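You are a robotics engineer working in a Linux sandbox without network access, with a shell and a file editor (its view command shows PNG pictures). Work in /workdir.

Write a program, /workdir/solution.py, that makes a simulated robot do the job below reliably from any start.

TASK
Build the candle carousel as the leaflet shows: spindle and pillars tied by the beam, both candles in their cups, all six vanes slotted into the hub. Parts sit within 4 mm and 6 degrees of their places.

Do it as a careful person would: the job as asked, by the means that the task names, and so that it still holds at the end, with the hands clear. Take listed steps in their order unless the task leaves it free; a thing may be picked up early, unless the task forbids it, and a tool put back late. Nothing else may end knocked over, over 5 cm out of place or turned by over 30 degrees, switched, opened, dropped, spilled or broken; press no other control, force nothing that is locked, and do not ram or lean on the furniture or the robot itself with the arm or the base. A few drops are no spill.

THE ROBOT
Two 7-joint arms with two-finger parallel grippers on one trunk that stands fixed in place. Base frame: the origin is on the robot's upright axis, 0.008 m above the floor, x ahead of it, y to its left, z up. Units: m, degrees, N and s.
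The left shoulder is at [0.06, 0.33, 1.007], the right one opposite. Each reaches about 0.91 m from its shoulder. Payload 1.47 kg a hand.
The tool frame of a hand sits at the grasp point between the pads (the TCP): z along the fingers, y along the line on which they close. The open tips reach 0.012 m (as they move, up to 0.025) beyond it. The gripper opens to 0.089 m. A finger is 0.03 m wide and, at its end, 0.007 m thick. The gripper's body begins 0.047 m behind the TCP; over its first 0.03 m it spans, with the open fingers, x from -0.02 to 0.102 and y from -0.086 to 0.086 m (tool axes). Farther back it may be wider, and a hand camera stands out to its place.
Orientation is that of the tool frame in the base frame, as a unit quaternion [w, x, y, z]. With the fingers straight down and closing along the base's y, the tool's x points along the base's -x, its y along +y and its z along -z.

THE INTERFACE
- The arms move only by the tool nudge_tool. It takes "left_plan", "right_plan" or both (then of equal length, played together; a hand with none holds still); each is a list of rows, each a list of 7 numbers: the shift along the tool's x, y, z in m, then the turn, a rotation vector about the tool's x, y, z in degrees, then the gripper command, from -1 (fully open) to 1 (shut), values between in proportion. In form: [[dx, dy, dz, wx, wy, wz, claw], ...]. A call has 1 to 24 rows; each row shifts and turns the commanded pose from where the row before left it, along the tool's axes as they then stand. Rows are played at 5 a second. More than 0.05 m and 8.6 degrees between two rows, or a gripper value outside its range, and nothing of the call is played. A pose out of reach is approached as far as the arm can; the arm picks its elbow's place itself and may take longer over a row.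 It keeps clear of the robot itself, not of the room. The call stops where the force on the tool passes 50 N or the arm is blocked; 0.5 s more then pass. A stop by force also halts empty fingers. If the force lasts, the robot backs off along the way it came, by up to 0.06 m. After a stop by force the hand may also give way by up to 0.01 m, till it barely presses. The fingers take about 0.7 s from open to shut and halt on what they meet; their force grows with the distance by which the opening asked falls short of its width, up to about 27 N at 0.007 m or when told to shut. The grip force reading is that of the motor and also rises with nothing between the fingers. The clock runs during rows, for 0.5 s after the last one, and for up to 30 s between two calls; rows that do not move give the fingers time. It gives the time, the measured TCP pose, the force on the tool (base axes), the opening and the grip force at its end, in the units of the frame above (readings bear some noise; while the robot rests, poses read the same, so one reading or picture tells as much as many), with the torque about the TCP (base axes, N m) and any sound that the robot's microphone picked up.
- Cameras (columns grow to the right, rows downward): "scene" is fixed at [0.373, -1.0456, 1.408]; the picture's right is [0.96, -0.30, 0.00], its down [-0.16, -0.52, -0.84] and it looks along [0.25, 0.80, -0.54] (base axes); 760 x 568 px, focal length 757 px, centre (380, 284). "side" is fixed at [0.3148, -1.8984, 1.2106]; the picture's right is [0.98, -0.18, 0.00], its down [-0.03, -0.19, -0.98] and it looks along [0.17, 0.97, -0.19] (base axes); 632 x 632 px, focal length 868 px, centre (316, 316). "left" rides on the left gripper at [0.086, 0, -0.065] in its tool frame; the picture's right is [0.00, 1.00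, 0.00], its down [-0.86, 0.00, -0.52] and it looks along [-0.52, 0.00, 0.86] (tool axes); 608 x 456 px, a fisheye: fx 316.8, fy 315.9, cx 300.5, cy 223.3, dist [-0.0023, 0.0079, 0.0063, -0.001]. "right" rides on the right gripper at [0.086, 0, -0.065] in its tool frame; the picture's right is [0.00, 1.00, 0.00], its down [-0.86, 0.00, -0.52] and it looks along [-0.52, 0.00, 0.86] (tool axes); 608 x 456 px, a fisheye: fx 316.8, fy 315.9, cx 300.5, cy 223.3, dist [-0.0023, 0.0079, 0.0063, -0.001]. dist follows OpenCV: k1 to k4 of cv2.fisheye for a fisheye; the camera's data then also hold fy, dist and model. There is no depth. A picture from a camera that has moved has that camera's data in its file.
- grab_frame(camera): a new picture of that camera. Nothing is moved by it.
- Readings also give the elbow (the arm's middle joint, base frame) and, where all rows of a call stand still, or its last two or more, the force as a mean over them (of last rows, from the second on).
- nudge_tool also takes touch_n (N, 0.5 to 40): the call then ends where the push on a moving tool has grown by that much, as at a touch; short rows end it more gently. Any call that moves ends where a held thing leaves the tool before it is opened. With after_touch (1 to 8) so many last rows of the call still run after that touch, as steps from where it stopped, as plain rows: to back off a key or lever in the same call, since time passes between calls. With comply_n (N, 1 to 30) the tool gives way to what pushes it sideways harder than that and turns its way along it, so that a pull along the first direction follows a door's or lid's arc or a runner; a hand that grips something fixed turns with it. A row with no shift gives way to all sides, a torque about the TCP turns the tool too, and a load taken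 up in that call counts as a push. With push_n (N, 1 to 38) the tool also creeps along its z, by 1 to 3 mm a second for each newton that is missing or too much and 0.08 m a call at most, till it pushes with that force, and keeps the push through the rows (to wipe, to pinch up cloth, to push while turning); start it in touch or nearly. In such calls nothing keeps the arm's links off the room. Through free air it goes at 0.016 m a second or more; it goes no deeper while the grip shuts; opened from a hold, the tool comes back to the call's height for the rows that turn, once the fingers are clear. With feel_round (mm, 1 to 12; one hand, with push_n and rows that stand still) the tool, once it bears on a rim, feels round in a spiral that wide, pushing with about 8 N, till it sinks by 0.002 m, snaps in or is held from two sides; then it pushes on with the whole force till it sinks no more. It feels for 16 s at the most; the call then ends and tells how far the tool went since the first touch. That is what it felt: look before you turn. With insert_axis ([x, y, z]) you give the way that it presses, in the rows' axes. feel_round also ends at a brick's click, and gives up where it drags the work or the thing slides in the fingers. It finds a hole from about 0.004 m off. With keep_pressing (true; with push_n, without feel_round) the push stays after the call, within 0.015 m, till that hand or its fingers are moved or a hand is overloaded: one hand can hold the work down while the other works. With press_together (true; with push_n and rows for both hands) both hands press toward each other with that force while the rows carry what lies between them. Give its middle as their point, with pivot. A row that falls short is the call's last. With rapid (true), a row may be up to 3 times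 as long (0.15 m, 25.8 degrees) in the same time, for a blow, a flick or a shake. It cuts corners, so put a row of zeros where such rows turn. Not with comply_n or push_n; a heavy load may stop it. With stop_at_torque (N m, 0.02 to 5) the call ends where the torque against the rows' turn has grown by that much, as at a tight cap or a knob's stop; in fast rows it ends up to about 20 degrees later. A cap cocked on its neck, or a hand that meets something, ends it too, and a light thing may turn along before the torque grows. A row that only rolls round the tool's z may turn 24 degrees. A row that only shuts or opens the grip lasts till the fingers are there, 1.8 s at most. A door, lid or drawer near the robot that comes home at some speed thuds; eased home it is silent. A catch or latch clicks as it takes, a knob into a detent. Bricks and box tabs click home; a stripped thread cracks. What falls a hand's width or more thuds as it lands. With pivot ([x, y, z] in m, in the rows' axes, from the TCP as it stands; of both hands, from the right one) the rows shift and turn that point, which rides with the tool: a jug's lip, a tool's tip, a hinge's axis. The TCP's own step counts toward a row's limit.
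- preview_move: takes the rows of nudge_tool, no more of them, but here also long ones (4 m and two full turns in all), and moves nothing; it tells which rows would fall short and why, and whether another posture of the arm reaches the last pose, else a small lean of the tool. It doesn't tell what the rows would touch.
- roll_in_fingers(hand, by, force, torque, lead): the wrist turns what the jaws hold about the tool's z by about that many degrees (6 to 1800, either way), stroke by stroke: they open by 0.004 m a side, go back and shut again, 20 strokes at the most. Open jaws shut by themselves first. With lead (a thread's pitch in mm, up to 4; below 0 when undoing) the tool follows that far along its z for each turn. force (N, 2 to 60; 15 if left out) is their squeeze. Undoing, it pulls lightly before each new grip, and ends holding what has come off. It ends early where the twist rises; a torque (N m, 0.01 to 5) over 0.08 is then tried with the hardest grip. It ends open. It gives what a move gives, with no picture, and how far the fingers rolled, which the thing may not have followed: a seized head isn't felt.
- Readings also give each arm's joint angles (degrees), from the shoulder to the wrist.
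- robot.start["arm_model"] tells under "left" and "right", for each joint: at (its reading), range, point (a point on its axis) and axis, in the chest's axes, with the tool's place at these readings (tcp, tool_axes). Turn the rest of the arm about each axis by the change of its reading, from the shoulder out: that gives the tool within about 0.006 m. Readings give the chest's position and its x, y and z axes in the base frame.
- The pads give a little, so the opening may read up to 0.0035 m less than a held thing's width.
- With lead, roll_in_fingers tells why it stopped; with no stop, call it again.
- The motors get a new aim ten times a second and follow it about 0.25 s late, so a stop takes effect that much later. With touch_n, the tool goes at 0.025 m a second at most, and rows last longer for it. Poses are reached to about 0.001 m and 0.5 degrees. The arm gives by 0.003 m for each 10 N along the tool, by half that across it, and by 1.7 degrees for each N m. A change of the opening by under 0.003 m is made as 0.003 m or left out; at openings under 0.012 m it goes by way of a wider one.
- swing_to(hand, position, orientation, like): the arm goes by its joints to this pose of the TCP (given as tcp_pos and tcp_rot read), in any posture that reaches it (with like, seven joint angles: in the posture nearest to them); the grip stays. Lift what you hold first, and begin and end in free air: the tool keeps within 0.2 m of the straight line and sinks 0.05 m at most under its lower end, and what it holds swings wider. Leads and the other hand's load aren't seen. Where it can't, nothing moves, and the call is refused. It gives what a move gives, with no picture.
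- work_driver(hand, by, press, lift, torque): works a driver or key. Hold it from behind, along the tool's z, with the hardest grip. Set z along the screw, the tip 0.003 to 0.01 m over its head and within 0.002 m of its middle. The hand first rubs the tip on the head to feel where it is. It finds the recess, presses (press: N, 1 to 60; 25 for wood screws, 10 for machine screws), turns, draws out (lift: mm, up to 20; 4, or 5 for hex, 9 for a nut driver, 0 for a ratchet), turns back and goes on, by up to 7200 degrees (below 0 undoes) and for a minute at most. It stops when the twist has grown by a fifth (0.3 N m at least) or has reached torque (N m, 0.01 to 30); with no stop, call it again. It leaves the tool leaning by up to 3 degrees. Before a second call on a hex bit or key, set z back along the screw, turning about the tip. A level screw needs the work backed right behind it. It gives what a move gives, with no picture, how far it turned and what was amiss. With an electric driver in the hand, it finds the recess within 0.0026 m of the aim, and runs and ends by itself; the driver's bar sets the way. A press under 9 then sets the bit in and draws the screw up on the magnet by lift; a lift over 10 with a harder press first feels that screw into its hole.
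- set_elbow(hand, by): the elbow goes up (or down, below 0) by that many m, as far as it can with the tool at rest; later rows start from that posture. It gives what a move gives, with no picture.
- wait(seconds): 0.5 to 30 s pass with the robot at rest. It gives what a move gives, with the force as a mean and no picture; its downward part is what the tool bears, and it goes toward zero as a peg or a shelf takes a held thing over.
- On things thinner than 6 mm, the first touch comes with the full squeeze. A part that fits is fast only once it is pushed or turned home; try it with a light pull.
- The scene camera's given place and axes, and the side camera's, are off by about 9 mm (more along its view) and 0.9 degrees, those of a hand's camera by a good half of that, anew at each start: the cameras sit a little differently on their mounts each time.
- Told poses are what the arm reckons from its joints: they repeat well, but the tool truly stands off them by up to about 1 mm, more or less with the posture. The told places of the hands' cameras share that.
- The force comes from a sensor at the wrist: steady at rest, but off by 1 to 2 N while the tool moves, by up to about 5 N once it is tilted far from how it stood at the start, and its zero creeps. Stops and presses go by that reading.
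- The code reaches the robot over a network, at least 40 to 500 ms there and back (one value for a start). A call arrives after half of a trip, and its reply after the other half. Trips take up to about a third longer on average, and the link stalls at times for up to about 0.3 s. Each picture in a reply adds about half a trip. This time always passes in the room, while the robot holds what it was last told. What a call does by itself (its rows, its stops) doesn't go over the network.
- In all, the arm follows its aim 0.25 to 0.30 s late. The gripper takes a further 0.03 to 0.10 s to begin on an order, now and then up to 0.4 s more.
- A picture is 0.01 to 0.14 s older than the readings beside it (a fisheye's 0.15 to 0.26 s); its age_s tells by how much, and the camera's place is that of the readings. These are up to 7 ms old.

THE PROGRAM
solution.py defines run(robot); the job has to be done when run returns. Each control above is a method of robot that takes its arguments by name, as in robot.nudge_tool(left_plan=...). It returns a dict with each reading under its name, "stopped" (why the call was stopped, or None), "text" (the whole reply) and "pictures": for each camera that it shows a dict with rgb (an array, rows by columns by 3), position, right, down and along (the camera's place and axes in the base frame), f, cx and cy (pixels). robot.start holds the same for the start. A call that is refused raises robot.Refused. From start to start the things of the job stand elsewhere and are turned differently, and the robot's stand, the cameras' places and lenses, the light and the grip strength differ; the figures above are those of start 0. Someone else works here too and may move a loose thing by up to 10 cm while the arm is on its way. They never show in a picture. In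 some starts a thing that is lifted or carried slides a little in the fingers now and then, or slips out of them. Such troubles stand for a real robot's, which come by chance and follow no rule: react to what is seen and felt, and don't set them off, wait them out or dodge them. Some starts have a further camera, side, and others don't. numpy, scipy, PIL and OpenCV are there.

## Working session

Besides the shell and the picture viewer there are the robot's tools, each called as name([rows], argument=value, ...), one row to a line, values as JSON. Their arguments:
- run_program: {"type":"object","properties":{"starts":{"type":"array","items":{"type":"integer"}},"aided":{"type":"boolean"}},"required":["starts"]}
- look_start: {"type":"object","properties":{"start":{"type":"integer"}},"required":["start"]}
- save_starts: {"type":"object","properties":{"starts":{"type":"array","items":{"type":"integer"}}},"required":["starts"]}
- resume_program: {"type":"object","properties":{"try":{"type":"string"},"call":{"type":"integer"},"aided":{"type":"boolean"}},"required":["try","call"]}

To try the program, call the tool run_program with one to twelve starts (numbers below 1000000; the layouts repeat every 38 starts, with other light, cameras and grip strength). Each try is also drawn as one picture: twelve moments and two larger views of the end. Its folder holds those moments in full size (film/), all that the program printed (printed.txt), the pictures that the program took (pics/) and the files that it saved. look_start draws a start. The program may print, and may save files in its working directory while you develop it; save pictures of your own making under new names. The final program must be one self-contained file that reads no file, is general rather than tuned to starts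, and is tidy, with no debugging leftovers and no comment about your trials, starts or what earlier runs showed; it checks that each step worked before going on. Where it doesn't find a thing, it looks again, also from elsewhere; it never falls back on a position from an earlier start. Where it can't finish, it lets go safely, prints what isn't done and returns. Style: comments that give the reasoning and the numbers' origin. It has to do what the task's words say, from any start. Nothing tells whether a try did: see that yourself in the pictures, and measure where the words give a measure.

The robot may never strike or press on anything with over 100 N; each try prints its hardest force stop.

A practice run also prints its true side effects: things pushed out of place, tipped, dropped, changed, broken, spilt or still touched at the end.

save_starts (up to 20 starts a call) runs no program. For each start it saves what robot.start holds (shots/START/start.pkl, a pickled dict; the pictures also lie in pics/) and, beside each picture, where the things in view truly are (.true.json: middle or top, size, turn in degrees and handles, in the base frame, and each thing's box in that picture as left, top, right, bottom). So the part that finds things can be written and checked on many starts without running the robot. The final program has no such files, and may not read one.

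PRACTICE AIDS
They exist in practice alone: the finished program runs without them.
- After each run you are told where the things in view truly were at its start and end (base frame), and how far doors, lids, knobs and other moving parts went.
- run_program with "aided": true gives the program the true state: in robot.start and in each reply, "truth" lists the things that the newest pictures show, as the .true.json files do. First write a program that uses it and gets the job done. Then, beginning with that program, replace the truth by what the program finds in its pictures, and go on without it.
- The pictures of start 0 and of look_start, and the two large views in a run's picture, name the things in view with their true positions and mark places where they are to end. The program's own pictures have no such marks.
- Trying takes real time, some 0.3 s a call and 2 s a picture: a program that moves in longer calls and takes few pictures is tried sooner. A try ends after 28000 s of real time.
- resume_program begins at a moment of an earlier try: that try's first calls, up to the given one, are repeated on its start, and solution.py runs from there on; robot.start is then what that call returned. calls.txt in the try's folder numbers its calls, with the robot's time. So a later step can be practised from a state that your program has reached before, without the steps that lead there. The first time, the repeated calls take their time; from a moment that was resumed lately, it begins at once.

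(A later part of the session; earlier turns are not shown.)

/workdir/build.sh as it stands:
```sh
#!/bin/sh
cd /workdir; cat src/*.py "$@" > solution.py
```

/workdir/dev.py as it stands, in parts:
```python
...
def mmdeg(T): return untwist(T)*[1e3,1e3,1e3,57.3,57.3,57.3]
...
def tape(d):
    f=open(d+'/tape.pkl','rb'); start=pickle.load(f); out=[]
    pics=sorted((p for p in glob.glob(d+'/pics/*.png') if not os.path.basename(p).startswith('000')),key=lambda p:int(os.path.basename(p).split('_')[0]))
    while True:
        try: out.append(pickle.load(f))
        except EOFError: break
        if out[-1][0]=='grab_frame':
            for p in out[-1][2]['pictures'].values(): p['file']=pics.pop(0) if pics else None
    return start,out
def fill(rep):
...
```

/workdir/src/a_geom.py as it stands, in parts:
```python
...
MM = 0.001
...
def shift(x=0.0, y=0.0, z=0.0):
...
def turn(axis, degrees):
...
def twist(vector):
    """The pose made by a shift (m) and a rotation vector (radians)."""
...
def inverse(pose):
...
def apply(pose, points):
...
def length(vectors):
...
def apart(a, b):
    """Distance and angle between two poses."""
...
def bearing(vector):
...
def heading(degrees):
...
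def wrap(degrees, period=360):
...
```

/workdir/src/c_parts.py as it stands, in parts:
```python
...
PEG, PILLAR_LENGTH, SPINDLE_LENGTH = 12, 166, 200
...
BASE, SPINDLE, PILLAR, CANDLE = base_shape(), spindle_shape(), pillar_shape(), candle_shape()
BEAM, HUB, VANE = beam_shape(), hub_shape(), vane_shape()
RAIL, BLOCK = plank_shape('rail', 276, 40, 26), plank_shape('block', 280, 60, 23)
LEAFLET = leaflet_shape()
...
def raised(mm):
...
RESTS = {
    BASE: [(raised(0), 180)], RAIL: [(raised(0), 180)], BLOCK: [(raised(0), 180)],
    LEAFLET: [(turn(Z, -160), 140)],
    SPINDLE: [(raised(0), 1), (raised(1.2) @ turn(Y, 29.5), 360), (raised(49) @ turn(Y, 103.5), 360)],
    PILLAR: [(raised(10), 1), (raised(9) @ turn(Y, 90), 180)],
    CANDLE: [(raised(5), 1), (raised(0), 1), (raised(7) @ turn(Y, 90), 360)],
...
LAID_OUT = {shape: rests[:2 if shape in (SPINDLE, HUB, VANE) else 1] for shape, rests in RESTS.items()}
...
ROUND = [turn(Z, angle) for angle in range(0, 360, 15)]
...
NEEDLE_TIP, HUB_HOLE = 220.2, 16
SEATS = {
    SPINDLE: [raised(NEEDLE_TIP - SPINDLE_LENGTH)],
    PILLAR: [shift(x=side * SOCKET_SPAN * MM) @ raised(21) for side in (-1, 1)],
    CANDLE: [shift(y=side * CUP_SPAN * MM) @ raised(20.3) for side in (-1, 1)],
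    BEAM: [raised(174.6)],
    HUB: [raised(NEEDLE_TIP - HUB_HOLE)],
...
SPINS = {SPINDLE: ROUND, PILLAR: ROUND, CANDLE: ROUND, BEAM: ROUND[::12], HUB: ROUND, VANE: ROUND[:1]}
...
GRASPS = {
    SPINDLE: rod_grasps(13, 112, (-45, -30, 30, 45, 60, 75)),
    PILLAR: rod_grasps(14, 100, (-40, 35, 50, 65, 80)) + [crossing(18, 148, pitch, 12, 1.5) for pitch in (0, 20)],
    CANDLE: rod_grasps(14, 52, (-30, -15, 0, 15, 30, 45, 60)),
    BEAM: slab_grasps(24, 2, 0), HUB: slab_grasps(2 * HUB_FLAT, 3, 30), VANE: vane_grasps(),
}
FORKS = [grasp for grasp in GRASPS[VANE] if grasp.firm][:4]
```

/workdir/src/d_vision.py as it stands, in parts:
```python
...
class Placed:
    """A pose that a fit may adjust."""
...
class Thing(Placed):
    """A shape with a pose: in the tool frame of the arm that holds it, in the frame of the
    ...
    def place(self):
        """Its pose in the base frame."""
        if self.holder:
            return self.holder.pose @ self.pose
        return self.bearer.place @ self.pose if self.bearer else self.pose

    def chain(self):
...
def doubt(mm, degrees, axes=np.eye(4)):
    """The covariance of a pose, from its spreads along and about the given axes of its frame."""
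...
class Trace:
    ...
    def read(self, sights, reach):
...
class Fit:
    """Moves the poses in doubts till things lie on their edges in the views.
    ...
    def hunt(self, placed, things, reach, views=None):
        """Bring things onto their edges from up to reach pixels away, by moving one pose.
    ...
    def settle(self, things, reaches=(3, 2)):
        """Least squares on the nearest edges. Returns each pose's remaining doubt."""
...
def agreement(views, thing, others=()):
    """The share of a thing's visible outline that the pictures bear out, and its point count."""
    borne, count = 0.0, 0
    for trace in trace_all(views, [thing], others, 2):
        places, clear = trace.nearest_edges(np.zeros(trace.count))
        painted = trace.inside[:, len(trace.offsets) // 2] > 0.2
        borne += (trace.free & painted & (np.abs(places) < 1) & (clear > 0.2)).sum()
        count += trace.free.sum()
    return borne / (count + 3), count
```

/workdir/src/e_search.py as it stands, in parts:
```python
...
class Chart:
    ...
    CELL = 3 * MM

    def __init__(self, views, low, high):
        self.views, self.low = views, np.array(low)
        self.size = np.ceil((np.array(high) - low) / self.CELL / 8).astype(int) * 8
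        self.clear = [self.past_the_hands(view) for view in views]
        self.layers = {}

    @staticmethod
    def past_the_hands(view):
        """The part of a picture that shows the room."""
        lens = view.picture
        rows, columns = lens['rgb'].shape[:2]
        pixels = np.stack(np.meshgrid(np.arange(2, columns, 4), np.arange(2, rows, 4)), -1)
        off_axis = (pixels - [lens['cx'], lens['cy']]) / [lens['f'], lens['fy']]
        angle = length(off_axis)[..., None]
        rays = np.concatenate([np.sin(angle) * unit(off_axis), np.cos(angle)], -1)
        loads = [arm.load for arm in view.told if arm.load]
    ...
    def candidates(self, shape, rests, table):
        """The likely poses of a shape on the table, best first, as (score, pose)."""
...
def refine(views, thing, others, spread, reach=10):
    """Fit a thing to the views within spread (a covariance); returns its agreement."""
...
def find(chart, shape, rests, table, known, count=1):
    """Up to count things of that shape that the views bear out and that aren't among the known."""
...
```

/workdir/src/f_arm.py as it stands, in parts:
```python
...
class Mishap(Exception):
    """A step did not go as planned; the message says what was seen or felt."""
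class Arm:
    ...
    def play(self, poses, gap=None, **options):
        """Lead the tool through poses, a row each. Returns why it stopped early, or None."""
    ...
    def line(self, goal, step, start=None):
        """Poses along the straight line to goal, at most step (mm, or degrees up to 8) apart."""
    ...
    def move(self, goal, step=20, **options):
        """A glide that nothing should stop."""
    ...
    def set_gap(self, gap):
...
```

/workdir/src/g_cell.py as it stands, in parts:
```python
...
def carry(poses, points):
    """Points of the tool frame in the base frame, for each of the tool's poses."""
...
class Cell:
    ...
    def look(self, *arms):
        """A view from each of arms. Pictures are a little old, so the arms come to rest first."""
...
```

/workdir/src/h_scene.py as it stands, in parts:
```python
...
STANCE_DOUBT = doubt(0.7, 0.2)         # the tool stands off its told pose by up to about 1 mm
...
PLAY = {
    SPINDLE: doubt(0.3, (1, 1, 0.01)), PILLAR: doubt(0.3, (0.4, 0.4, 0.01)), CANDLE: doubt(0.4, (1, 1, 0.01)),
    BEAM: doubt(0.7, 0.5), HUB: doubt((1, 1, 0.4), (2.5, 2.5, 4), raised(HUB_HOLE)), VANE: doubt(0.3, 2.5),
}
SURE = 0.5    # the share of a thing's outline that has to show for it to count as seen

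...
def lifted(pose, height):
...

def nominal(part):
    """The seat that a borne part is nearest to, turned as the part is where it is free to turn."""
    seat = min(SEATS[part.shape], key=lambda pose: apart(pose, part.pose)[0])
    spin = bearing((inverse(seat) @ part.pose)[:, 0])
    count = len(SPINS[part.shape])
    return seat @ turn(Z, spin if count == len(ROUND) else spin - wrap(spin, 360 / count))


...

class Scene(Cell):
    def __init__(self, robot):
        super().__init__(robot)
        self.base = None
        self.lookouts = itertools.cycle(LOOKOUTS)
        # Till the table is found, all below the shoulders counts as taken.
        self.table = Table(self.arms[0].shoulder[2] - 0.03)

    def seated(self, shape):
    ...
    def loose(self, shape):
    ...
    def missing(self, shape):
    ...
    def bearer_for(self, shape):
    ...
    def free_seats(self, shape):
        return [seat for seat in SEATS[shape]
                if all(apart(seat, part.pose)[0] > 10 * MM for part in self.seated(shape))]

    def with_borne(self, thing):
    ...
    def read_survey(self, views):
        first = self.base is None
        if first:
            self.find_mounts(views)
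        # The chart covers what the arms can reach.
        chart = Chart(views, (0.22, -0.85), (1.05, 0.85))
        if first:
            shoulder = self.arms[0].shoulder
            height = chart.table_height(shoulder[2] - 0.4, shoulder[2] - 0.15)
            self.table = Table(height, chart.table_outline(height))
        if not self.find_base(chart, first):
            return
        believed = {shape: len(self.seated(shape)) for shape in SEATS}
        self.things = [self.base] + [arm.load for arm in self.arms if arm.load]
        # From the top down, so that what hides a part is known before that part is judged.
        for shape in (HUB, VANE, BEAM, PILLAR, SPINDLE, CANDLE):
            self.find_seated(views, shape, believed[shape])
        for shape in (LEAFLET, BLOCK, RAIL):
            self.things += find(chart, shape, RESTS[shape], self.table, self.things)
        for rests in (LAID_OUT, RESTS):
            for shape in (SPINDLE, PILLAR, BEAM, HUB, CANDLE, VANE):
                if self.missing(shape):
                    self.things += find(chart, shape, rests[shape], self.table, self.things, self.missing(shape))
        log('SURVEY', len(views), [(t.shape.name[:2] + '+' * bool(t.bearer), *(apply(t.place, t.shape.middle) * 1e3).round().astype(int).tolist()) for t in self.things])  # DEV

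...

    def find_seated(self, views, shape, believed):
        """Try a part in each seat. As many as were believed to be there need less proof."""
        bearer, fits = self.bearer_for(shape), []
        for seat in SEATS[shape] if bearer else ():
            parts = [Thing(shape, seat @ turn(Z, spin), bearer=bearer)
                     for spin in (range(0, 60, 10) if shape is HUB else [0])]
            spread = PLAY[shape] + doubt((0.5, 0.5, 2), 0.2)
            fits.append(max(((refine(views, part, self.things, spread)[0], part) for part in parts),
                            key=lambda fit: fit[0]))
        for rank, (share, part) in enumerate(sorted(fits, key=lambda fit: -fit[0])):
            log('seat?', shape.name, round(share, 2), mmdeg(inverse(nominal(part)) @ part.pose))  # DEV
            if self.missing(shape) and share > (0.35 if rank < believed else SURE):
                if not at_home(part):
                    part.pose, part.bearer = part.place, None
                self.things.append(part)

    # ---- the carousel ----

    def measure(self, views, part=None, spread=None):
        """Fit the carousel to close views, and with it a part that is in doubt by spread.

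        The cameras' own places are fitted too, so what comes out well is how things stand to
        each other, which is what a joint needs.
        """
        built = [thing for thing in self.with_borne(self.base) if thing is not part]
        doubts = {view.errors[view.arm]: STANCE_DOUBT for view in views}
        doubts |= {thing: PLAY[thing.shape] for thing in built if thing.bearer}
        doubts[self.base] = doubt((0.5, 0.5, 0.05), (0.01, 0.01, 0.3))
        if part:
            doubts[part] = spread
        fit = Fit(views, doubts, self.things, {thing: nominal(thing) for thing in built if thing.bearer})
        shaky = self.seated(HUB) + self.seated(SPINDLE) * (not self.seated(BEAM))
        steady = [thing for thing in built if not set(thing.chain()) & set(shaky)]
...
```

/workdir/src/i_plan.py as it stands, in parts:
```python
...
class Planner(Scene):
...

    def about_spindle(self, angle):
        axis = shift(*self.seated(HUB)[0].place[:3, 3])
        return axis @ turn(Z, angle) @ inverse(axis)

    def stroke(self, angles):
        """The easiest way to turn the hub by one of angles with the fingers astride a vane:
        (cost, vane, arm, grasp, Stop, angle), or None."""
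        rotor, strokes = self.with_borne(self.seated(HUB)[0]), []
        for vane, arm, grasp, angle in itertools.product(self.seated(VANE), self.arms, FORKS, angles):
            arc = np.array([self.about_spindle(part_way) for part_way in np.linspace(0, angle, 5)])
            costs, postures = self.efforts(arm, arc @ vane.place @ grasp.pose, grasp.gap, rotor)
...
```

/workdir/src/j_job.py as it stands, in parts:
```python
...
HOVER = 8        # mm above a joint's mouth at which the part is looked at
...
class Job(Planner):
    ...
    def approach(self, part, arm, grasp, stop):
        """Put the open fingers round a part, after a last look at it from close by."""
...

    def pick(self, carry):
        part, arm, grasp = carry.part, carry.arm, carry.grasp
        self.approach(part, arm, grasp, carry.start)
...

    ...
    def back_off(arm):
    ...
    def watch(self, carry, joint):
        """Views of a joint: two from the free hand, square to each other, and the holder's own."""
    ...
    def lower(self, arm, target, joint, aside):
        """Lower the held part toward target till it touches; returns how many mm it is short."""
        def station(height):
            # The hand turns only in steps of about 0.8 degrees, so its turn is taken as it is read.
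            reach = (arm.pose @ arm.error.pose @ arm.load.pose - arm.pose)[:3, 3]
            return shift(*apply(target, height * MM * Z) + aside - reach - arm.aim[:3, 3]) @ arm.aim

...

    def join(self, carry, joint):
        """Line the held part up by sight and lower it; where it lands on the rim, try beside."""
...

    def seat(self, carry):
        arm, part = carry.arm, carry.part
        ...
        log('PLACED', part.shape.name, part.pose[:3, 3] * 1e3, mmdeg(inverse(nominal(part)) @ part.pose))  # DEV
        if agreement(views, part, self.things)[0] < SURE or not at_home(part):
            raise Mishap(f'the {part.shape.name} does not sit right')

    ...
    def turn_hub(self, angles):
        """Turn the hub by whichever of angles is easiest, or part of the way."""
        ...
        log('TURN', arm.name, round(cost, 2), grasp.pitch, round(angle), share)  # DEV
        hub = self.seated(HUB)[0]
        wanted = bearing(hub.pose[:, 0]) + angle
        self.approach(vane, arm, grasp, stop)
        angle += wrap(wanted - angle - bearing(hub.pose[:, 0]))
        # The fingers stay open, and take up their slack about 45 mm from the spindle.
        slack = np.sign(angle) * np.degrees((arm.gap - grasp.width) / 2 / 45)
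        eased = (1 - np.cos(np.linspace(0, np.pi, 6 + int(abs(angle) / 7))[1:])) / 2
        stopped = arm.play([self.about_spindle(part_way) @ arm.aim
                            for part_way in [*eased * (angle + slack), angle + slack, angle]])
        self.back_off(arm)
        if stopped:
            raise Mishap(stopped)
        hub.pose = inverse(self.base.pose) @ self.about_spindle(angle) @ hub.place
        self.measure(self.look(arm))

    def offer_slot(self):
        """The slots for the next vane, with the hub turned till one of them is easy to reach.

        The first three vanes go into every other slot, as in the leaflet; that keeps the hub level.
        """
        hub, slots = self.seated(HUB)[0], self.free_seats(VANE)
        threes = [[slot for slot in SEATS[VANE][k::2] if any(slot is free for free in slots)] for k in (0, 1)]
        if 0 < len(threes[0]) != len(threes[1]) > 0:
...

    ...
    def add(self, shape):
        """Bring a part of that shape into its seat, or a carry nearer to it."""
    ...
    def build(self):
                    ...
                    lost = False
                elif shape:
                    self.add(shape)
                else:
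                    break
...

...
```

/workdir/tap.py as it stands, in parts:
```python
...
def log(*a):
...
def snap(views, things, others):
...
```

```bash
cd /workdir && cp -r src old/src_017 && python - <<'E'
def sub(p,*pairs):
    p='src/'+p; s=open(p).read()
    for a,b in zip(pairs[::2],pairs[1::2]):
        assert s.count(a)==1,(p,a,s.count(a)); s=s.replace(a,b)
    open(p,'w').write(s)
open('ed.py','w').write('''def sub(p,*pairs):
    import glob
    p=glob.glob('/workdir/src/'+p+'*')[0]; s=open(p).read()
    for a,b in zip(pairs[::2],pairs[1::2]):
        if isinstance(a,tuple):
            assert s.count(a[0])==1,(p,a[0],s.count(a[0])); i=s.index(a[0]); j=s.index(a[1],i+1) if a[1] else len(s); s=s[:i]+b+s[j:]
        else:
            assert s.count(a)==1,(p,a,s.count(a)); s=s.replace(a,b)
    open(p,'w').write(s)
''')
from ed import sub
sub('d_','''            return self.holder.pose @ self.pose
''','''            return self.holder.pose @ self.holder.error.pose @ self.pose
''','''    return borne / (count + 3), count
''','''    return borne / (count + 3), count


def gone(views, thing, others):
    """Whether the pictures show a good part of a thing's place, and it isn't there."""
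    share, count = agreement(views, thing, others)
    return count > 50 and share < 0.3
''')
sub('h_',('def nominal(part):','class Scene'),'''def swayed(shape, seat, sway):
    """A seat when the frame leans so that the needle's tip is off by sway.

    The frame stands upright by its own weight, but if the loaded hub is pushed about 5 mm
    aside, it sags to the end of its play and stays there.
    """
    foot = shift(*seat[:2, 3]) @ raised(NEEDLE_TIP - SPINDLE_LENGTH)
    leaning = foot @ twist(np.r_[0, 0, 0, np.cross(Z, sway) / (SPINDLE_LENGTH * MM)]) @ inverse(foot) @ seat
    if shape is BEAM:
        leaning[:3, :3] = seat[:3, :3]
    return seat if shape in (CANDLE, VANE) else leaning


def sway_of(part):
    """The frame's sway going by the spindle, the beam or the hub; a small one is only their play."""
    middle = apply(part.pose, part.shape.middle)
    sway = middle * [1, 1, 0] * SPINDLE_LENGTH / (middle[2] / MM + SPINDLE_LENGTH - NEEDLE_TIP)
    return sway * (length(sway) > 3.5 * MM)


''','''        self.base = None
''','''        self.base = self.leaflet = None
        self.sway = np.zeros(3)
''','''SURE = 0.5 ''','''SWAY_DOUBT = doubt((5, 5, 0), (0, 0, 3))
SURE = 0.5 ''','''                if all(apart(seat, part.pose)[0] > 10 * MM for part in self.seated(shape))]
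''','''                if all(apart(seat, part.pose)[0] > 20 * MM for part in self.seated(shape))]

    def nominal(self, part):
        """The seat that a borne part is nearest to, turned as the part is where it is free to turn."""
        seat = swayed(part.shape, min(SEATS[part.shape], key=lambda pose: apart(pose, part.pose)[0]), self.sway)
        spin = bearing((inverse(seat) @ part.pose)[:, 0])
        count = len(SPINS[part.shape])
        return seat @ turn(Z, spin if count == len(ROUND) else spin - wrap(spin, 360 / count))

    def at_home(self, part):
        """Whether a borne part is down in its seat, with a margin on the 4 mm that are allowed."""
        distance, angle = apart(self.nominal(part), part.pose)
        return (part.pose - self.nominal(part))[2, 3] < 2.7 * MM and distance < 6 * MM and angle < 7
''',('        believed = {shape','        for rests in (LAID_OUT'),'''        believed = {shape: self.seated(shape) for shape in SEATS}
        planks = {shape: self.loose(shape) for shape in (BLOCK, RAIL)}
        self.things = [self.base] + [arm.load for arm in self.arms if arm.load]
        self.find_built(views, believed)
        self.find_leaflet(chart)
        for shape, former in planks.items():
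            self.things += find(chart, shape, RESTS[shape], self.table, self.things) or former
''',('    def find_seated(','    # ---- the carousel ----'),'''    def find_leaflet(self, chart):
        """Its long edges fit anywhere along themselves, so it is placed by its paint."""
        if not self.leaflet or gone(chart.views, self.leaflet, self.things):
            for _, pose in chart.candidates(LEAFLET, RESTS[LEAFLET], self.table)[:1]:
                self.leaflet = Thing(LEAFLET, pose)
                refine(chart.views, self.leaflet, self.things, doubt((15, 15, 0.5), (0.05, 0.05, 3)), 35)
        self.things += filter(None, [self.leaflet])

    def find_built(self, views, believed):
        """The parts in their seats, from the top down, so that what hides a part is known
        before that part is judged. The spindle shows best whether the frame leans."""
        spindle = Thing(SPINDLE, SEATS[SPINDLE][0], bearer=self.base)
        share, _ = refine(views, spindle, self.things, doubt((0.5, 0.5, 1), 2), 16)
        self.sway = sway_of(spindle) * (share > SURE)
        for shape in (HUB, VANE, BEAM):
            self.find_seated(views, shape, believed[shape])
        self.sway *= len(self.seated(BEAM))
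        for shape in (PILLAR, SPINDLE, CANDLE):
            self.find_seated(views, shape, believed[shape])

    def find_seated(self, views, shape, believed):
        """Try a part in each seat. As many as were believed to be there need less proof."""
        bearer, fits = self.bearer_for(shape), []
        for seat in SEATS[shape] if bearer else ():
            parts = [Thing(shape, swayed(shape, seat, self.sway) @ turn(Z, spin), bearer=bearer)
                     for spin in (range(0, 60, 10) if shape is HUB else [0])]
            spread = PLAY[shape] + doubt((0.5, 0.5, 2), 0.2) + SWAY_DOUBT / 9 * (shape in (HUB, BEAM))
            fits.append(max(((refine(views, part, self.things, spread)[0], part) for part in parts),
                            key=lambda fit: fit[0]))
        for rank, (share, part) in enumerate(sorted(fits, key=lambda fit: -fit[0])):
            log('seat?', shape.name, round(share, 2), mmdeg(inverse(self.nominal(part)) @ part.pose), self.sway * 1e3)  # DEV
            if self.missing(shape) and share > (0.35 if rank < len(believed) else SURE):
                if not self.at_home(part):
                    part.pose, part.bearer = part.place, None
                self.things.append(part)

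''',('        built = [thing for',None),'''        things = self.with_borne(self.base) + [part] * bool(part and not part.bearer)
        doubts = {view.errors[view.arm]: STANCE_DOUBT for view in views}
        doubts |= {thing: PLAY[thing.shape] for thing in things if thing.bearer}
        doubts[self.base] = doubt((0.5, 0.5, 0.05), (0.01, 0.01, 0.3))
        if part:
            doubts[part] = spread
        fit = Fit(views, doubts, self.things)
        # The topmost part on the spindle's axis is the one that may have moved the most.
        top = (self.seated(HUB) + self.seated(BEAM) + self.seated(SPINDLE))[:1]
        steady = [thing for thing in things if not set(thing.chain()) & {*top, part}]
        hands = [arm.hand for arm in self.arms if arm.load]
        for view in views:
            fit.hunt(view.errors[view.arm], steady, 8, [view])
        if self.seated(BEAM):
            self.follow_sway(views, *top)
        fit.priors |= {thing: self.nominal(thing) for thing in things if thing.bearer}
        fit.settle(steady + hands, (3,))
        for thing in top + [part] * bool(part and part not in top):
            fit.hunt(thing, self.with_borne(thing), 24)
        covariances = fit.settle(things + hands, (3, 2, 2))
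        for t in {*top, part} - {None}:  # DEV
            log('  measured', t.shape.name, ['%.2f %d' % agreement([v], t, self.things) for v in views], mmdeg(inverse(fit.priors[t]) @ t.pose), np.sqrt(np.diag(covariances[t]))[:3] * 1e3, self.sway * 1e3 if self.sway.any() else '')  # DEV
        log('  errors', *[mmdeg(v.errors[v.arm].pose).round(1) for v in views])  # DEV
        log('  shares', *[t.shape.name[:2] + ' %.2f/%d' % agreement(views, t, self.things) for t in things])  # DEV
        snap(views, hands + things + [part] * bool(part), self.things)  # DEV
        for thing in things:
            if thing is not part and gone(views, thing, self.things):
                raise Mishap(f'the {thing.shape.name} is not where it was')

    def follow_sway(self, views, top):
        """If the hub or the beam is not about where it was, seek it farther off, and let the
        rest of the frame lean with it."""
        for spread, reach in ((PLAY[top.shape], 24), (PLAY[top.shape] + SWAY_DOUBT, 50), (PLAY[top.shape], 16)):
            Fit(views, {top: spread}, self.things).hunt(top, self.with_borne(top), reach)
            if agreement(views, top, self.things)[0] > SURE:
                break
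        self.sway = sway_of(top)
        for part in self.seated(SPINDLE) + self.seated(PILLAR) + self.seated(BEAM):
            if part is not top:
                part.pose = self.nominal(part)
''')
sub('i_',('    def about_spindle','    def stroke'),'''    def about_spindle(self, angle):
        return self.base.pose @ turn(Z, angle) @ inverse(self.base.pose)

''','with the fingers astride a vane:','with a vane for a handle:','self.arms, FORKS, angles','self.arms, HANDLES, angles')
sub('c_','FORKS = [grasp for grasp in GRASPS[VANE] if grasp.firm][:4]','HANDLES = GRASPS[VANE][:4]')
sub('j_',('    def pick(self','    @staticmethod\n    def back_off'),'''    def take_hold(self, part, arm, grasp, stop):
        self.approach(part, arm, grasp, stop)
        arm.set_gap(0)
        log('gap', arm.gap, arm.force)  # DEV
        if not grasp.width - 3.5 < arm.gap < grasp.width + 1.5:
            gap = arm.gap
            arm.set_gap(max(grasp.gap, gap + 6))
            raise Mishap(f'the fingers shut to {gap:.1f} mm on the {part.shape.name}')

    def pick(self, carry):
        part, arm, grasp = carry.part, carry.arm, carry.grasp
        self.take_hold(part, arm, grasp, carry.start)
        part.pose, part.holder, arm.load, arm.grasp = inverse(grasp.pose), arm, part, grasp
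        arm.move(lifted(arm.aim, 45 * MM), 5)

    def let_go(self, arm, bearer=None):
        part, arm.load = arm.load, None
        part.pose = inverse(bearer.place) @ part.place if bearer else part.place
        part.holder, part.bearer = None, bearer
        arm.set_gap(arm.grasp.gap)
        self.back_off(arm)

''','''reach = (arm.pose @ arm.error.pose @ arm.load.pose - arm.pose)[:3, 3]''','''reach = (arm.load.place - arm.pose)[:3, 3]''',
('    def join(self','    def seat(self'),'''    def see_held(self, views, part):
        # Flat pads leave a part free to slide and to swivel between them, and no more.
        self.measure(views, part, doubt((2.5, 0.3, 2.5), (0.4, 3, 0.4), inverse(part.pose)))
        return agreement(views, part, self.things)[0] > SURE

    def is_made(self, carry, joint):
        """Whether the joint looks made; a part that gives way in the fingers only feels so."""
        seen = self.see_held(self.look(*self.arms), carry.part)
        distance, angle = apart(self.target(carry, joint), carry.part.place)
        log('made?', seen, mmdeg(inverse(self.target(carry, joint)) @ carry.part.place))  # DEV
        return seen and distance < 2.7 * MM and angle < 6

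    def join(self, carry, joint):
        """Line the held part up by sight and lower it; where it lands on the rim, try beside."""
        arm, part = carry.arm, carry.part
        for _ in range(3):
            if not self.see_held(self.watch(carry, joint), part):
                raise Mishap(f'the {part.shape.name} has shifted in the fingers')
            target = self.target(carry, joint)
            hover = target @ raised(joint.depth + HOVER) @ inverse(arm.error.pose @ part.pose)
            distance, angle = apart(hover, arm.pose)
            log('correction', mmdeg(inverse(arm.pose @ part.pose) @ hover @ part.pose))  # DEV
            if angle > 0.8:
                arm.move(hover, 3)
            if distance < 10 * MM and angle < 6:
                pecks = [0 * X] + [0.7 * MM * heading(angle) for angle in (0, 180, 90, 270)]
                if any(self.lower(arm, target, joint, aside) < 2.5 for aside in pecks) and self.is_made(carry, joint):
                    return
            arm.move(hover, 3)
        raise Mishap(f'the {part.shape.name} did not go onto the {joint.onto}')

''','mmdeg(inverse(nominal(part)) @ part.pose))','mmdeg(inverse(self.nominal(part)) @ part.pose))','or not at_home(part)','or not self.at_home(part)',
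('        hub = self.seated(HUB)[0]\n        wanted','    def offer_slot'),'''        hub = self.seated(HUB)[0]
        before = bearing(hub.pose[:, 0])
        self.take_hold(vane, arm, grasp, stop)
        angle += wrap(before - bearing(hub.pose[:, 0]))
        seat = self.base.pose @ SEATS[HUB][0]
        upright = seat @ inverse(self.base.pose @ swayed(HUB, SEATS[HUB][0], self.sway))
        # The joints lag unevenly; at 2 degrees a row the tool keeps to the arc.
        arc = [self.about_spindle(part_way) @ upright for part_way in np.linspace(0, angle, 2 + int(abs(angle) / 2))]
        stopped = arm.play(arm.line(upright @ arm.aim, 1.5) + [step @ arm.aim for step in arc], touch_n=6)
        log('turned', stopped, arm.force, self.sway * 1e3)  # DEV
        arm.set_gap(grasp.gap)
        self.back_off(arm)
        if stopped:
            raise Mishap(stopped)
        hub.pose = inverse(self.base.pose) @ arc[-1] @ hub.place
        self.measure(self.look(arm))

    def askew(self):
        """The turn that brings two vanes over the beam, as the leaflet shows them from above."""
        return wrap(-bearing(self.seated(HUB)[0].pose[:, 0]), 60)

''','''        hub, slots = self.seated(HUB)[0], self.free_seats(VANE)
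''','''        slots = self.free_seats(VANE)
''','''                elif shape:
                    self.add(shape)
''','''                elif self.seated(VANE) and self.sway.any():
                    self.turn_hub([0])
                elif shape:
                    self.add(shape)
                elif abs(self.askew()) > 2.5:
                    self.turn_hub([self.askew()])
''')
E
cat > t14.py <<'E'
# replay a survey from a run: run first_call last_call (mounts from the first survey)
import dev
from dev import *
dev.log=lambda *a:None
d='runs/'+sys.argv[1]
st,calls=tape(d); R=types.SimpleNamespace(start=st); J=Job(R)
def views(a,b):
    V=[]
    for n,k,rep in calls[a-1:b]:
        if n=='wait': R.wait=lambda seconds,rep=rep:rep
        if n=='grab_frame':
            R.grab_frame=lambda camera:fill(rep); arm=[a for a in J.arms if a.name==k['camera']][0]; arm.error=Placed(np.eye(4)); V+=J.look(arm)
    return V
J.read_survey(views(1,24))
if __name__=='__main__':
    dev.log=lambda *a:print(*a) if a[0] in('base','SURVEY','seat?') else None
    t0=time.time(); J.read_survey(views(int(sys.argv[2]),int(sys.argv[3]))); print(len(J.things),time.time()-t0)
E
ls runs/017_start3/pics | head -5; python t14.py 017_start3 170 192
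```

```text
324_right.json
324_right.png
325_left.json
325_left.png
333_left.json
base [ 328.58 -740.27  836.94] 0.30 127 [ 0.46  4.34  7.51  0.16  0.56 -0.37] [ 0.43  2.26  8.06 -0.    0.2  -0.83]
seat? hub 0.0 [0. 0. 0. 0. 0. 0.] [0. 0. 0.]
seat? beam 0.0 [0. 0. 0. 0. 0. 0.] [0. 0. 0.]
seat? pillar 0.0 [-0.   -0.04  0.41  0.   -0.    0.  ] [0. 0. 0.]
seat? pillar 0.0 [0. 0. 0. 0. 0. 0.] [0. 0. 0.]
seat? spindle 0.17 [-0.08  0.9  -4.57 -2.04 -0.09 -0.  ] [0. 0. 0.]
seat? candle 0.0 [0. 0. 0. 0. 0. 0.] [0. 0. 0.]
seat? candle 0.0 [-0.05  0.06  0.07 -0.01 -0.02 -0.  ] [0. 0. 0.]
SURVEY 6 [('ba', 329, -740, 857), ('le', 560, 638, 968), ('ra', 240, -4, 850), ('sp', 314, -676, 925), ('va', 992, 243, 855), ('va', 1023, 268, 844), ('va', 958, -425, 844), ('va', 920, 441, 844), ('va', 280, 552, 844), ('va', 851, -566, 844)]
10 34.493260622024536
```

```bash
cd /workdir && python - <<'E'
s=open('dev.py').read()
s=s.replace('''        if out[-1][0]=='grab_frame':
            for p in out[-1][2]['pictures'].values(): p['file']=pics.pop(0) if pics else None
''','''    js=[(json.load(open(p[:-3]+'json')),p) for p in pics]
    for n,k,r in out:
        if n=='grab_frame':
            for p in r['pictures'].values():
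                while js and not np.allclose(js[0][0]['position'],p['position'],atol=2e-4): js.pop(0)
                p['file']=js.pop(0)[1] if js else None
''')
open('dev.py','w').write(s)
E
cat runs/017_start3/pics/333_left.json | head -c 400; ls runs/017_start3/pics/*.png | wc -l; grep -c grab_frame runs/017_start3/calls.txt; python t14.py 017_start3 170 192
```

```text
{"position": [0.6781, 0.4356, 1.1969], "right": [-0.3414, -0.9399, 0.0006], "down": [-0.9399, 0.3413, -0.0134], "along": [0.0124, -0.0052, -0.9999], "f": 316.8, "cx": 300.5, "cy": 223.3, "fy": 315.9, "dist": [-0.0023, 0.0079, 0.0063, -0.001], "model": "fisheye", "age_s": 0.226}80
140
base [564.97  42.16 731.81] 0.63 541 [ 0.57  4.28  7.58  0.14  0.49 -0.38] [ 0.9  -2.73  3.7   0.03 -0.37 -0.45]
seat? hub 0.72 [-0.38 -1.49 -1.47  0.42 -2.79  0.01] [-10.41   5.6    0.  ]
seat? vane 0.98 [-0.81 -0.44  1.9  -0.41  2.28  0.28] [-10.41   5.6    0.  ]
seat? vane 0.97 [ 0.29  0.27  0.36 -0.81  1.23 -1.14] [-10.41   5.6    0.  ]
seat? vane 0.95 [0.12 0.02 0.16 0.4  1.96 0.65] [-10.41   5.6    0.  ]
seat? vane 0.92 [-0.53 -1.19  1.76 -0.82  2.61  0.41] [-10.41   5.6    0.  ]
seat? vane 0.14 [ 0.24 -0.45 -1.49  0.87  1.49  4.81] [-10.41   5.6    0.  ]
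seat? vane 0.03 [-0.06 -0.21 -2.82  0.41  2.32 -3.5 ] [-10.41   5.6    0.  ]
seat? beam 0.89 [ 0.27 -1.17  1.04  0.15  0.4  -1.12] [-10.41   5.6    0.  ]
seat? pillar 0.84 [ 0.51 -0.38 -0.99  0.68 -0.28  0.  ] [-10.41   5.6    0.  ]
seat? pillar 0.78 [ 0.25  0.09  0.    0.11  0.22 -0.  ] [-10.41   5.6    0.  ]
seat? spindle 0.9 [ 0.54  0.06  1.7  -0.06 -0.32 -0.  ] [-10.41   5.6    0.  ]
seat? candle 0.95 [ 0.01  0.03  0.46 -0.12  0.49  0.  ] [-10.41   5.6    0.  ]
seat? candle 0.85 [-0.08 -0.21 -0.7   0.06 -0.23  0.  ] [-10.41   5.6    0.  ]
SURVEY 6 [('ba', 565, 42, 752), ('hu+', 563, 32, 945), ('va+', 624, 34, 950), ('va+', 534, -24, 945), ('va+', 529, 83, 954), ('va+', 595, -21, 945), ('be+', 563, 34, 914), ('pi+', 555, 105, 835), ('pi+', 572, -29, 836), ('sp+', 563, 37, 853), ('ca+', 494, 33, 789), ('ca+', 636, 52, 787), ('le', 855, -146, 864), ('bl', 553, 322, 743), ('ra', 559, -284, 745), ('va', 650, -233, 740), ('va', 481, -385, 751)]
17 8.726675271987915
```

```bash
cd /workdir && python - <<'E'
from ed import sub
sub('h_','''            self.find_seated(views, shape, believed[shape])

    def find_seated''','''            self.find_seated(views, shape, believed[shape])
        parts = [part for part in self.things if part.bearer]
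        if parts:
            Fit(views, {part: PLAY[part.shape] + SEAT_DOUBT for part in parts}, self.things,
                {part: self.nominal(part) for part in parts}).settle(parts)
        for part in parts:
            log('seat!', part.shape.name, '%.2f %d' % agreement(views, part, self.things), mmdeg(inverse(self.nominal(part)) @ part.pose))  # DEV
            if not self.at_home(part):
                part.pose, part.bearer = part.place, None

    def find_seated''','''PLAY[shape] + doubt((0.5, 0.5, 2), 0.2) +''','''PLAY[shape] + SEAT_DOUBT +''','''                if not self.at_home(part):
                    part.pose, part.bearer = part.place, None
                self.things.append(part)''','''                self.things.append(part)''','SWAY_DOUBT = doubt((5, 5, 0), (0, 0, 3))\n','''SEAT_DOUBT = doubt((0.5, 0.5, 2), 0.2)        # a part may have stopped short of the bottom
SWAY_DOUBT = doubt((5, 5, 0), (0, 0, 3))      # the frame's top can go 12 mm aside
''')
E
python t14.py 017_start3 170 192 | grep 'seat!'; ./build.sh tap.py; grep -E ' 95[3-8]\.' runs/017_start3/calls.txt
```

```text
445 953.4 s nudge_tool
446 954.5 s wait
447 954.7 s grab_frame
448 957.9 s swing_to
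```

resume_program(try="017_start3", call=447, aided=true)

```text
start 3: the program ran to its end; ended at 1717 s after 341 calls; force stops 0; side effects: cc vane0 is still touched; picture: runs/018_start3/film.png
truly, at the start (base frame, m): carousel base middle [0.565, 0.042, 0.751], turned -83.0 degrees; carousel spindle middle [0.704, 0.468, 0.832], turned 15.0 degrees; carousel pillar middle [0.555, 0.336, 0.825], turned -5.0 degrees; carousel candle middle [0.546, 0.246, 0.773], turned -5.0 degrees; carousel pillar middle [0.55, 0.291, 0.825], turned -5.0 degrees; carousel candle middle [0.542, 0.201, 0.773], turned -5.0 degrees; carousel beam middle [0.41, 0.287, 0.739], turned 77.0 degrees; carousel hub middle [0.409, -0.138, 0.743], turned 57.0 degrees; carousel vane middle [0.526, -0.16, 0.75], turned 168.0 degrees; carousel vane middle [0.65, -0.234, 0.739], turned -101.0 degrees; carousel vane middle [0.507, -0.25, 0.75], turned 168.0 degrees; carousel vane middle [0.498, -0.295, 0.75], turned 168.0 degrees; carousel vane middle [0.489, -0.34, 0.75], turned 168.0 degrees; carousel vane middle [0.479, -0.385, 0.75], turned 168.0 degrees; vane rail middle [0.558, -0.284, 0.745], turned 168.0 degrees; carousel parts block middle [0.553, 0.321, 0.744], turned -95.0 degrees
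truly, at the end (base frame, m): carousel base middle [0.565, 0.043, 0.751], turned -83.0 degrees; carousel spindle middle [0.566, 0.042, 0.852], turned -29.0 degrees; carousel pillar middle [0.558, 0.11, 0.836], turned -105.0 degrees; carousel candle middle [0.495, 0.035, 0.788], turned -11.0 degrees; carousel pillar middle [0.574, -0.024, 0.836], turned -29.0 degrees; carousel candle middle [0.636, 0.051, 0.788], turned -118.0 degrees; carousel beam middle [0.566, 0.043, 0.913], turned 97.0 degrees; carousel hub middle [0.567, 0.042, 0.947], turned -14.0 degrees; carousel vane middle [0.362, 0.39, 1.132], turned -180.0 degrees; carousel vane middle [0.584, -0.019, 0.948], turned -74.0 degrees; carousel vane middle [0.549, 0.102, 0.953], turned 106.0 degrees; carousel vane middle [0.628, 0.026, 0.951], turned -14.0 degrees; carousel vane middle [0.654, -0.029, 0.748], turned 162.0 degrees; carousel vane middle [0.523, -0.003, 0.947], turned -134.0 degrees; carousel parts block middle [0.552, 0.322, 0.744], turned -96.0 degrees; vane rail middle [0.56, -0.285, 0.745], turned 169.0 degrees
```

```bash
cd /workdir && grep -vE 'cand |seat\?|errors|watch|REFUSED' runs/018_start3/log.txt | cut -c1-200 | head -70
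```

```text
[23 986s] base [565.08  42.07 731.69] 0.33 1617 [ 0.5   4.14  7.63  0.14  0.51 -0.43] [ 1.19 -3.31  3.33 -0.09 -0.36 -0.39]
[23 986s] seat! hub 0.98 448 [-2.79  3.2   0.31 -2.82  2.36  0.06]
[23 986s] seat! vane 0.95 271 [ 0.02 -0.29 -0.09 -0.57  2.83  0.16]
[23 986s] seat! vane 0.92 295 [-0.08  0.17  0.07 -0.6   2.86  0.04]
[23 986s] seat! beam 0.95 211 [-2.29  1.36  0.46 -1.54  0.04 -0.6 ]
[23 986s] seat! pillar 0.95 276 [ 0.12 -0.41  2.13 -0.99 -0.96 -0.01]
[23 986s] seat! pillar 0.85 277 [-0.03 -0.31  2.11 -0.14 -0.89 -0.  ]
[23 986s] seat! spindle 0.86 273 [-0.11 -0.36  1.84 -0.72 -0.91 -0.01]
[23 986s] seat! candle 0.97 151 [ 0.16 -0.28  0.07 -0.09 -0.32 -0.  ]
[23 986s] seat! candle 0.92 167 [-0.46  0.34  0.95  0.45  0.6  -0.  ]
[23 986s] SURVEY 6 [('ba', 565, 42, 752), ('hu+', 555, 37, 947), ('va+', 522, -16, 947), ('va+', 526, 91, 947), ('be+', 558, 38, 913), ('pi+', 570, -27, 838), ('pi+', 553, 108, 838), ('sp+', 560, 40, 
[23 986s] TURN left 0.12 35 0 1
[27 1005s]   measured hub ['0.96 72'] [-0.98 -0.09 -0.06 -1.76  2.86  0.23] [0.38 0.37 0.31] [-3.75 10.65  0.  ]
[27 1005s]   shares ba 0.71/90 hu 0.96/72 va 0.93/52 va 0.93/73 be 0.83/50 pi 0.00/0 pi 0.43/4 sp 0.83/15 ca 0.00/0 ca 0.75/9
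[27 1005s] pre-grasp vane 0.93 52 [-0.33  0.31 -0.35  0.93 -0.28 -0.31]
[29 1010s] gap 12.0 [ 0.1  0.1 -0.3]
[30 1013s] turned None [ 0.2 -0.3 -0.2] [-3.75 10.65  0.  ]
[34 1017s]   measured hub ['0.94 78'] [-0.09  0.46  0.02 -3.    1.36 -0.03] [0.38 0.38 0.32] 
[34 1017s]   shares ba 0.65/91 hu 0.94/78 va 0.89/54 va 0.93/73 be 0.89/34 pi 0.00/0 pi 0.38/5 sp 0.84/16 ca 0.00/0 ca 0.75/9
[34 1017s] TURN left 0.49 35 -65 0.5
[38 1032s]   measured hub ['0.91 72'] [ 0.7   0.51 -0.09 -3.02  0.5  -0.43] [0.38 0.4  0.33] 
[38 1032s]   shares ba 0.70/99 hu 0.91/72 va 0.92/75 va 0.82/54 be 0.76/34 pi 0.00/0 pi 0.00/0 sp 0.81/13 ca 0.93/41 ca 0.77/10
[38 1032s] pre-grasp vane 0.82 54 [ 0.55  0.35  0.24  0.85 -0.06 -0.04]
[40 1037s] gap 12.0 [ 0.2  0.2 -0.2]
[42 1046s] turned None [ 0.1  0.  -0.1] [-0.  0.  0.]
[46 1050s]   measured hub ['0.95 81'] [ 0.13 -0.09  0.02 -1.78  3.12  0.43] [0.36 0.41 0.32] 
[46 1050s]   shares ba 0.64/84 hu 0.95/81 va 0.92/75 va 0.83/44 be 0.82/58 pi 0.00/0 pi 0.00/0 sp 0.80/12 ca 0.56/6 ca 0.88/23
[46 1050s] PLAN vane right 0.97 35 [ -6.  20.   1. 159.   7. -37.  -1.] True [ 22.  29.  -0.  80.  33.  75. -99.]
[51 1071s] pre-grasp vane 0.94 50 [-0.17  0.27  0.    0.01 -0.   -0.14]
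[53 1077s] gap 12.0 [-0.1 -0.7  0.9]
[68 1107s]   measured hub ['0.93 101', '0.17 85', '0.47 71'] [ 0.15 -0.71  0.3  -1.99  3.45  0.68] [0.26 0.26 0.17] 
[68 1107s]   measured vane ['0.80 41', '0.78 80', '0.54 32'] [ 1.44  0.75 -0.02  0.52 -0.2  -0.07] [0.11 0.1  0.18] 
[68 1107s]   shares ba 0.71/227 hu 0.57/257 va 0.37/205 va 0.41/183 be 0.68/107 pi 0.78/29 pi 0.89/94 sp 0.87/75 ca 0.92/50 ca 0.81/49 va 0.76/153
[68 1107s] correction [-0.73 -0.1   1.24 -0.64 -0.08 -0.68]
[71 1113s] peck [0. 0.] left 9.4 of 11.8 True [0.29 0.18] [0.1 0.  0.4]
[73 1117s] peck [0.7 0. ] left 10.2 of 11.8 True [ 0.38 -0.28] [-0.3 -0.1  0.5]
[75 1120s] peck [-0.7  0. ] left 10.1 of 11.8 True [ 0.78 -0.37] [-0.1 -0.1  0.9]
[77 1123s] peck [0.  0.7] left 10.0 of 11.8 True [ 0.88 -0.46] [ 0.  -0.2  1.1]
[79 1127s] peck [-0.  -0.7] left 8.8 of 11.8 True [-0.31 -0.68] [ 0.1 -0.2  0.9]
[88 1142s]   measured hub ['0.44 86', '0.46 94', '0.91 73'] [ 1.81 -0.17  0.44  2.43  3.09 -0.63] [0.28 0.28 0.19] 
[88 1142s]   measured vane ['0.83 84', '0.72 61', '0.68 22'] [-0.49 -0.58 -0.62 -0.03 -0.16  0.19] [0.1  0.08 0.13] 
[88 1142s]   shares ba 0.77/137 hu 0.60/253 va 0.07/205 va 0.04/110 be 0.62/93 pi 0.92/59 pi 0.88/69 sp 0.89/54 ca 0.88/31 ca 0.89/25 va 0.79/167
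[88 1142s] MISHAP the vane is not where it was
[112 1188s] base [565.21  43.12 731.75] 0.63 533 [ 0.5   4.14  7.63  0.14  0.51 -0.43] [ 1.19 -3.31  3.33 -0.09 -0.36 -0.39]
[112 1188s] seat! hub 0.94 354 [ 0.37 -1.22  0.31  4.35 -0.67  0.03]
[112 1188s] seat! vane 0.94 178 [-0.18 -0.62 -0.58 -0.44  2.88  0.05]
[112 1188s] seat! vane 0.94 177 [ 0.02  0.02  0.01 -0.43  2.47  0.04]
[112 1188s] seat! beam 0.91 199 [-0.27 -0.67 -0.19  0.6   0.16 -0.12]
[112 1188s] seat! pillar 0.89 150 [ 0.22  0.01 -0.66  0.04 -0.06  0.  ]
[112 1188s] seat! pillar 0.84 188 [ 0.1  -0.52 -0.59 -0.12 -0.1  -0.  ]
[112 1188s] seat! spindle 0.88 246 [ 0.1   0.9   1.74  0.89  0.22 -0.  ]
[112 1188s] seat! candle 0.91 183 [ 0.44  0.06  1.28 -0.07 -0.53 -0.  ]
[112 1188s] seat! candle 0.73 38 [-0.04  0.22 -0.28  0.5  -0.14  0.  ]
[112 1188s] SURVEY 6 [('ba', 565, 43, 752), ('va', 363, -391, 1129), ('hu+', 567, 44, 947), ('va+', 552, 104, 951), ('va+', 627, 28, 946), ('be+', 566, 43, 913), ('pi+', 573, -24, 835), ('pi+', 557, 1
[112 1188s] PLAN vane right 0.37 35 [-13. -42.  -0. 130.   5.  73. -14.] True [ 34.   5.   0. 121.  19.  24. -24.]
[123 1221s]   measured vane ['0.76 39', '0.89 86', '0.65 23'] [-0.76 -0.07 -0.33 -0.33 -0.11  0.11] [0.08 0.07 0.12] 
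[123 1221s]   measured hub ['0.91 97', '0.61 93', '0.92 72'] [ 0.58 -1.31  0.32  4.21 -0.74 -0.33] [0.24 0.25 0.16] 
[123 1221s]   shares ba 0.72/226 hu 0.83/262 va 0.88/203 va 0.88/142 be 0.88/160 pi 0.91/73 pi 0.92/68 sp 0.92/96 ca 0.70/7 ca 0.91/50 va 0.85/148
[123 1221s] correction [ 0.69  0.31  0.14  0.23  0.4  -0.11]
[125 1228s] peck [0. 0.] left -0.8 of 11.8 True [0.19 0.27] [ 0.  -0.1  1.2]
[128 1229s]   measured vane ['0.91 53', '0.60 7'] [-0.11 -0.1   0.1  -0.17 -0.47 -0.31] [0.2  0.29 0.16] 
[128 1229s]   measured hub ['0.62 83', '0.92 59'] [ 0.32 -2.33  0.3   1.52 -1.39  0.35] [0.34 0.31 0.24] 
[128 1229s]   shares ba 0.71/74 hu 0.76/142 va 0.59/148 va 0.90/112 be 0.88/86 pi 0.87/28 pi 0.67/18 sp 0.82/30 ca 0.70/7 ca 0.75/9 va 0.90/60
[128 1229s] made? True [-0.08 -0.02  0.16 -1.24 -3.28  0.03]
[133 1234s]   measured vane ['0.89 63', '0.91 44'] [-0.18 -0.11 -0.04 -0.09  3.2  -0.28] [0.13 0.16 0.16] 
[133 1234s]   measured hub ['0.61 81', '0.88 71'] [-1.5  -1.27  0.26  0.81 -0.34  0.13] [0.33 0.3  0.24] 
[133 1234s]   shares ba 0.64/95 va 0.93/107 hu 0.75/152 va 0.46/148 va 0.85/122 be 0.88/80 pi 0.83/27 pi 0.76/18 sp 0.85/37 ca 0.58/9 ca 0.00/0
[133 1234s] PLACED vane [-12.74  22.28  16.06] [-0.18 -0.11 -0.04 -0.09  3.2  -0.28]
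[133 1234s] PLAN vane right 1.27 42 [ -7.  67.  -0.  59.  50.  89. -92.] True [  19.   25.    0.   90.   46.   70. -104.]
[138 1253s] pre-grasp vane 0.88 61 [ 0.47  0.95  0.75  0.03  0.17 -0.26]
```

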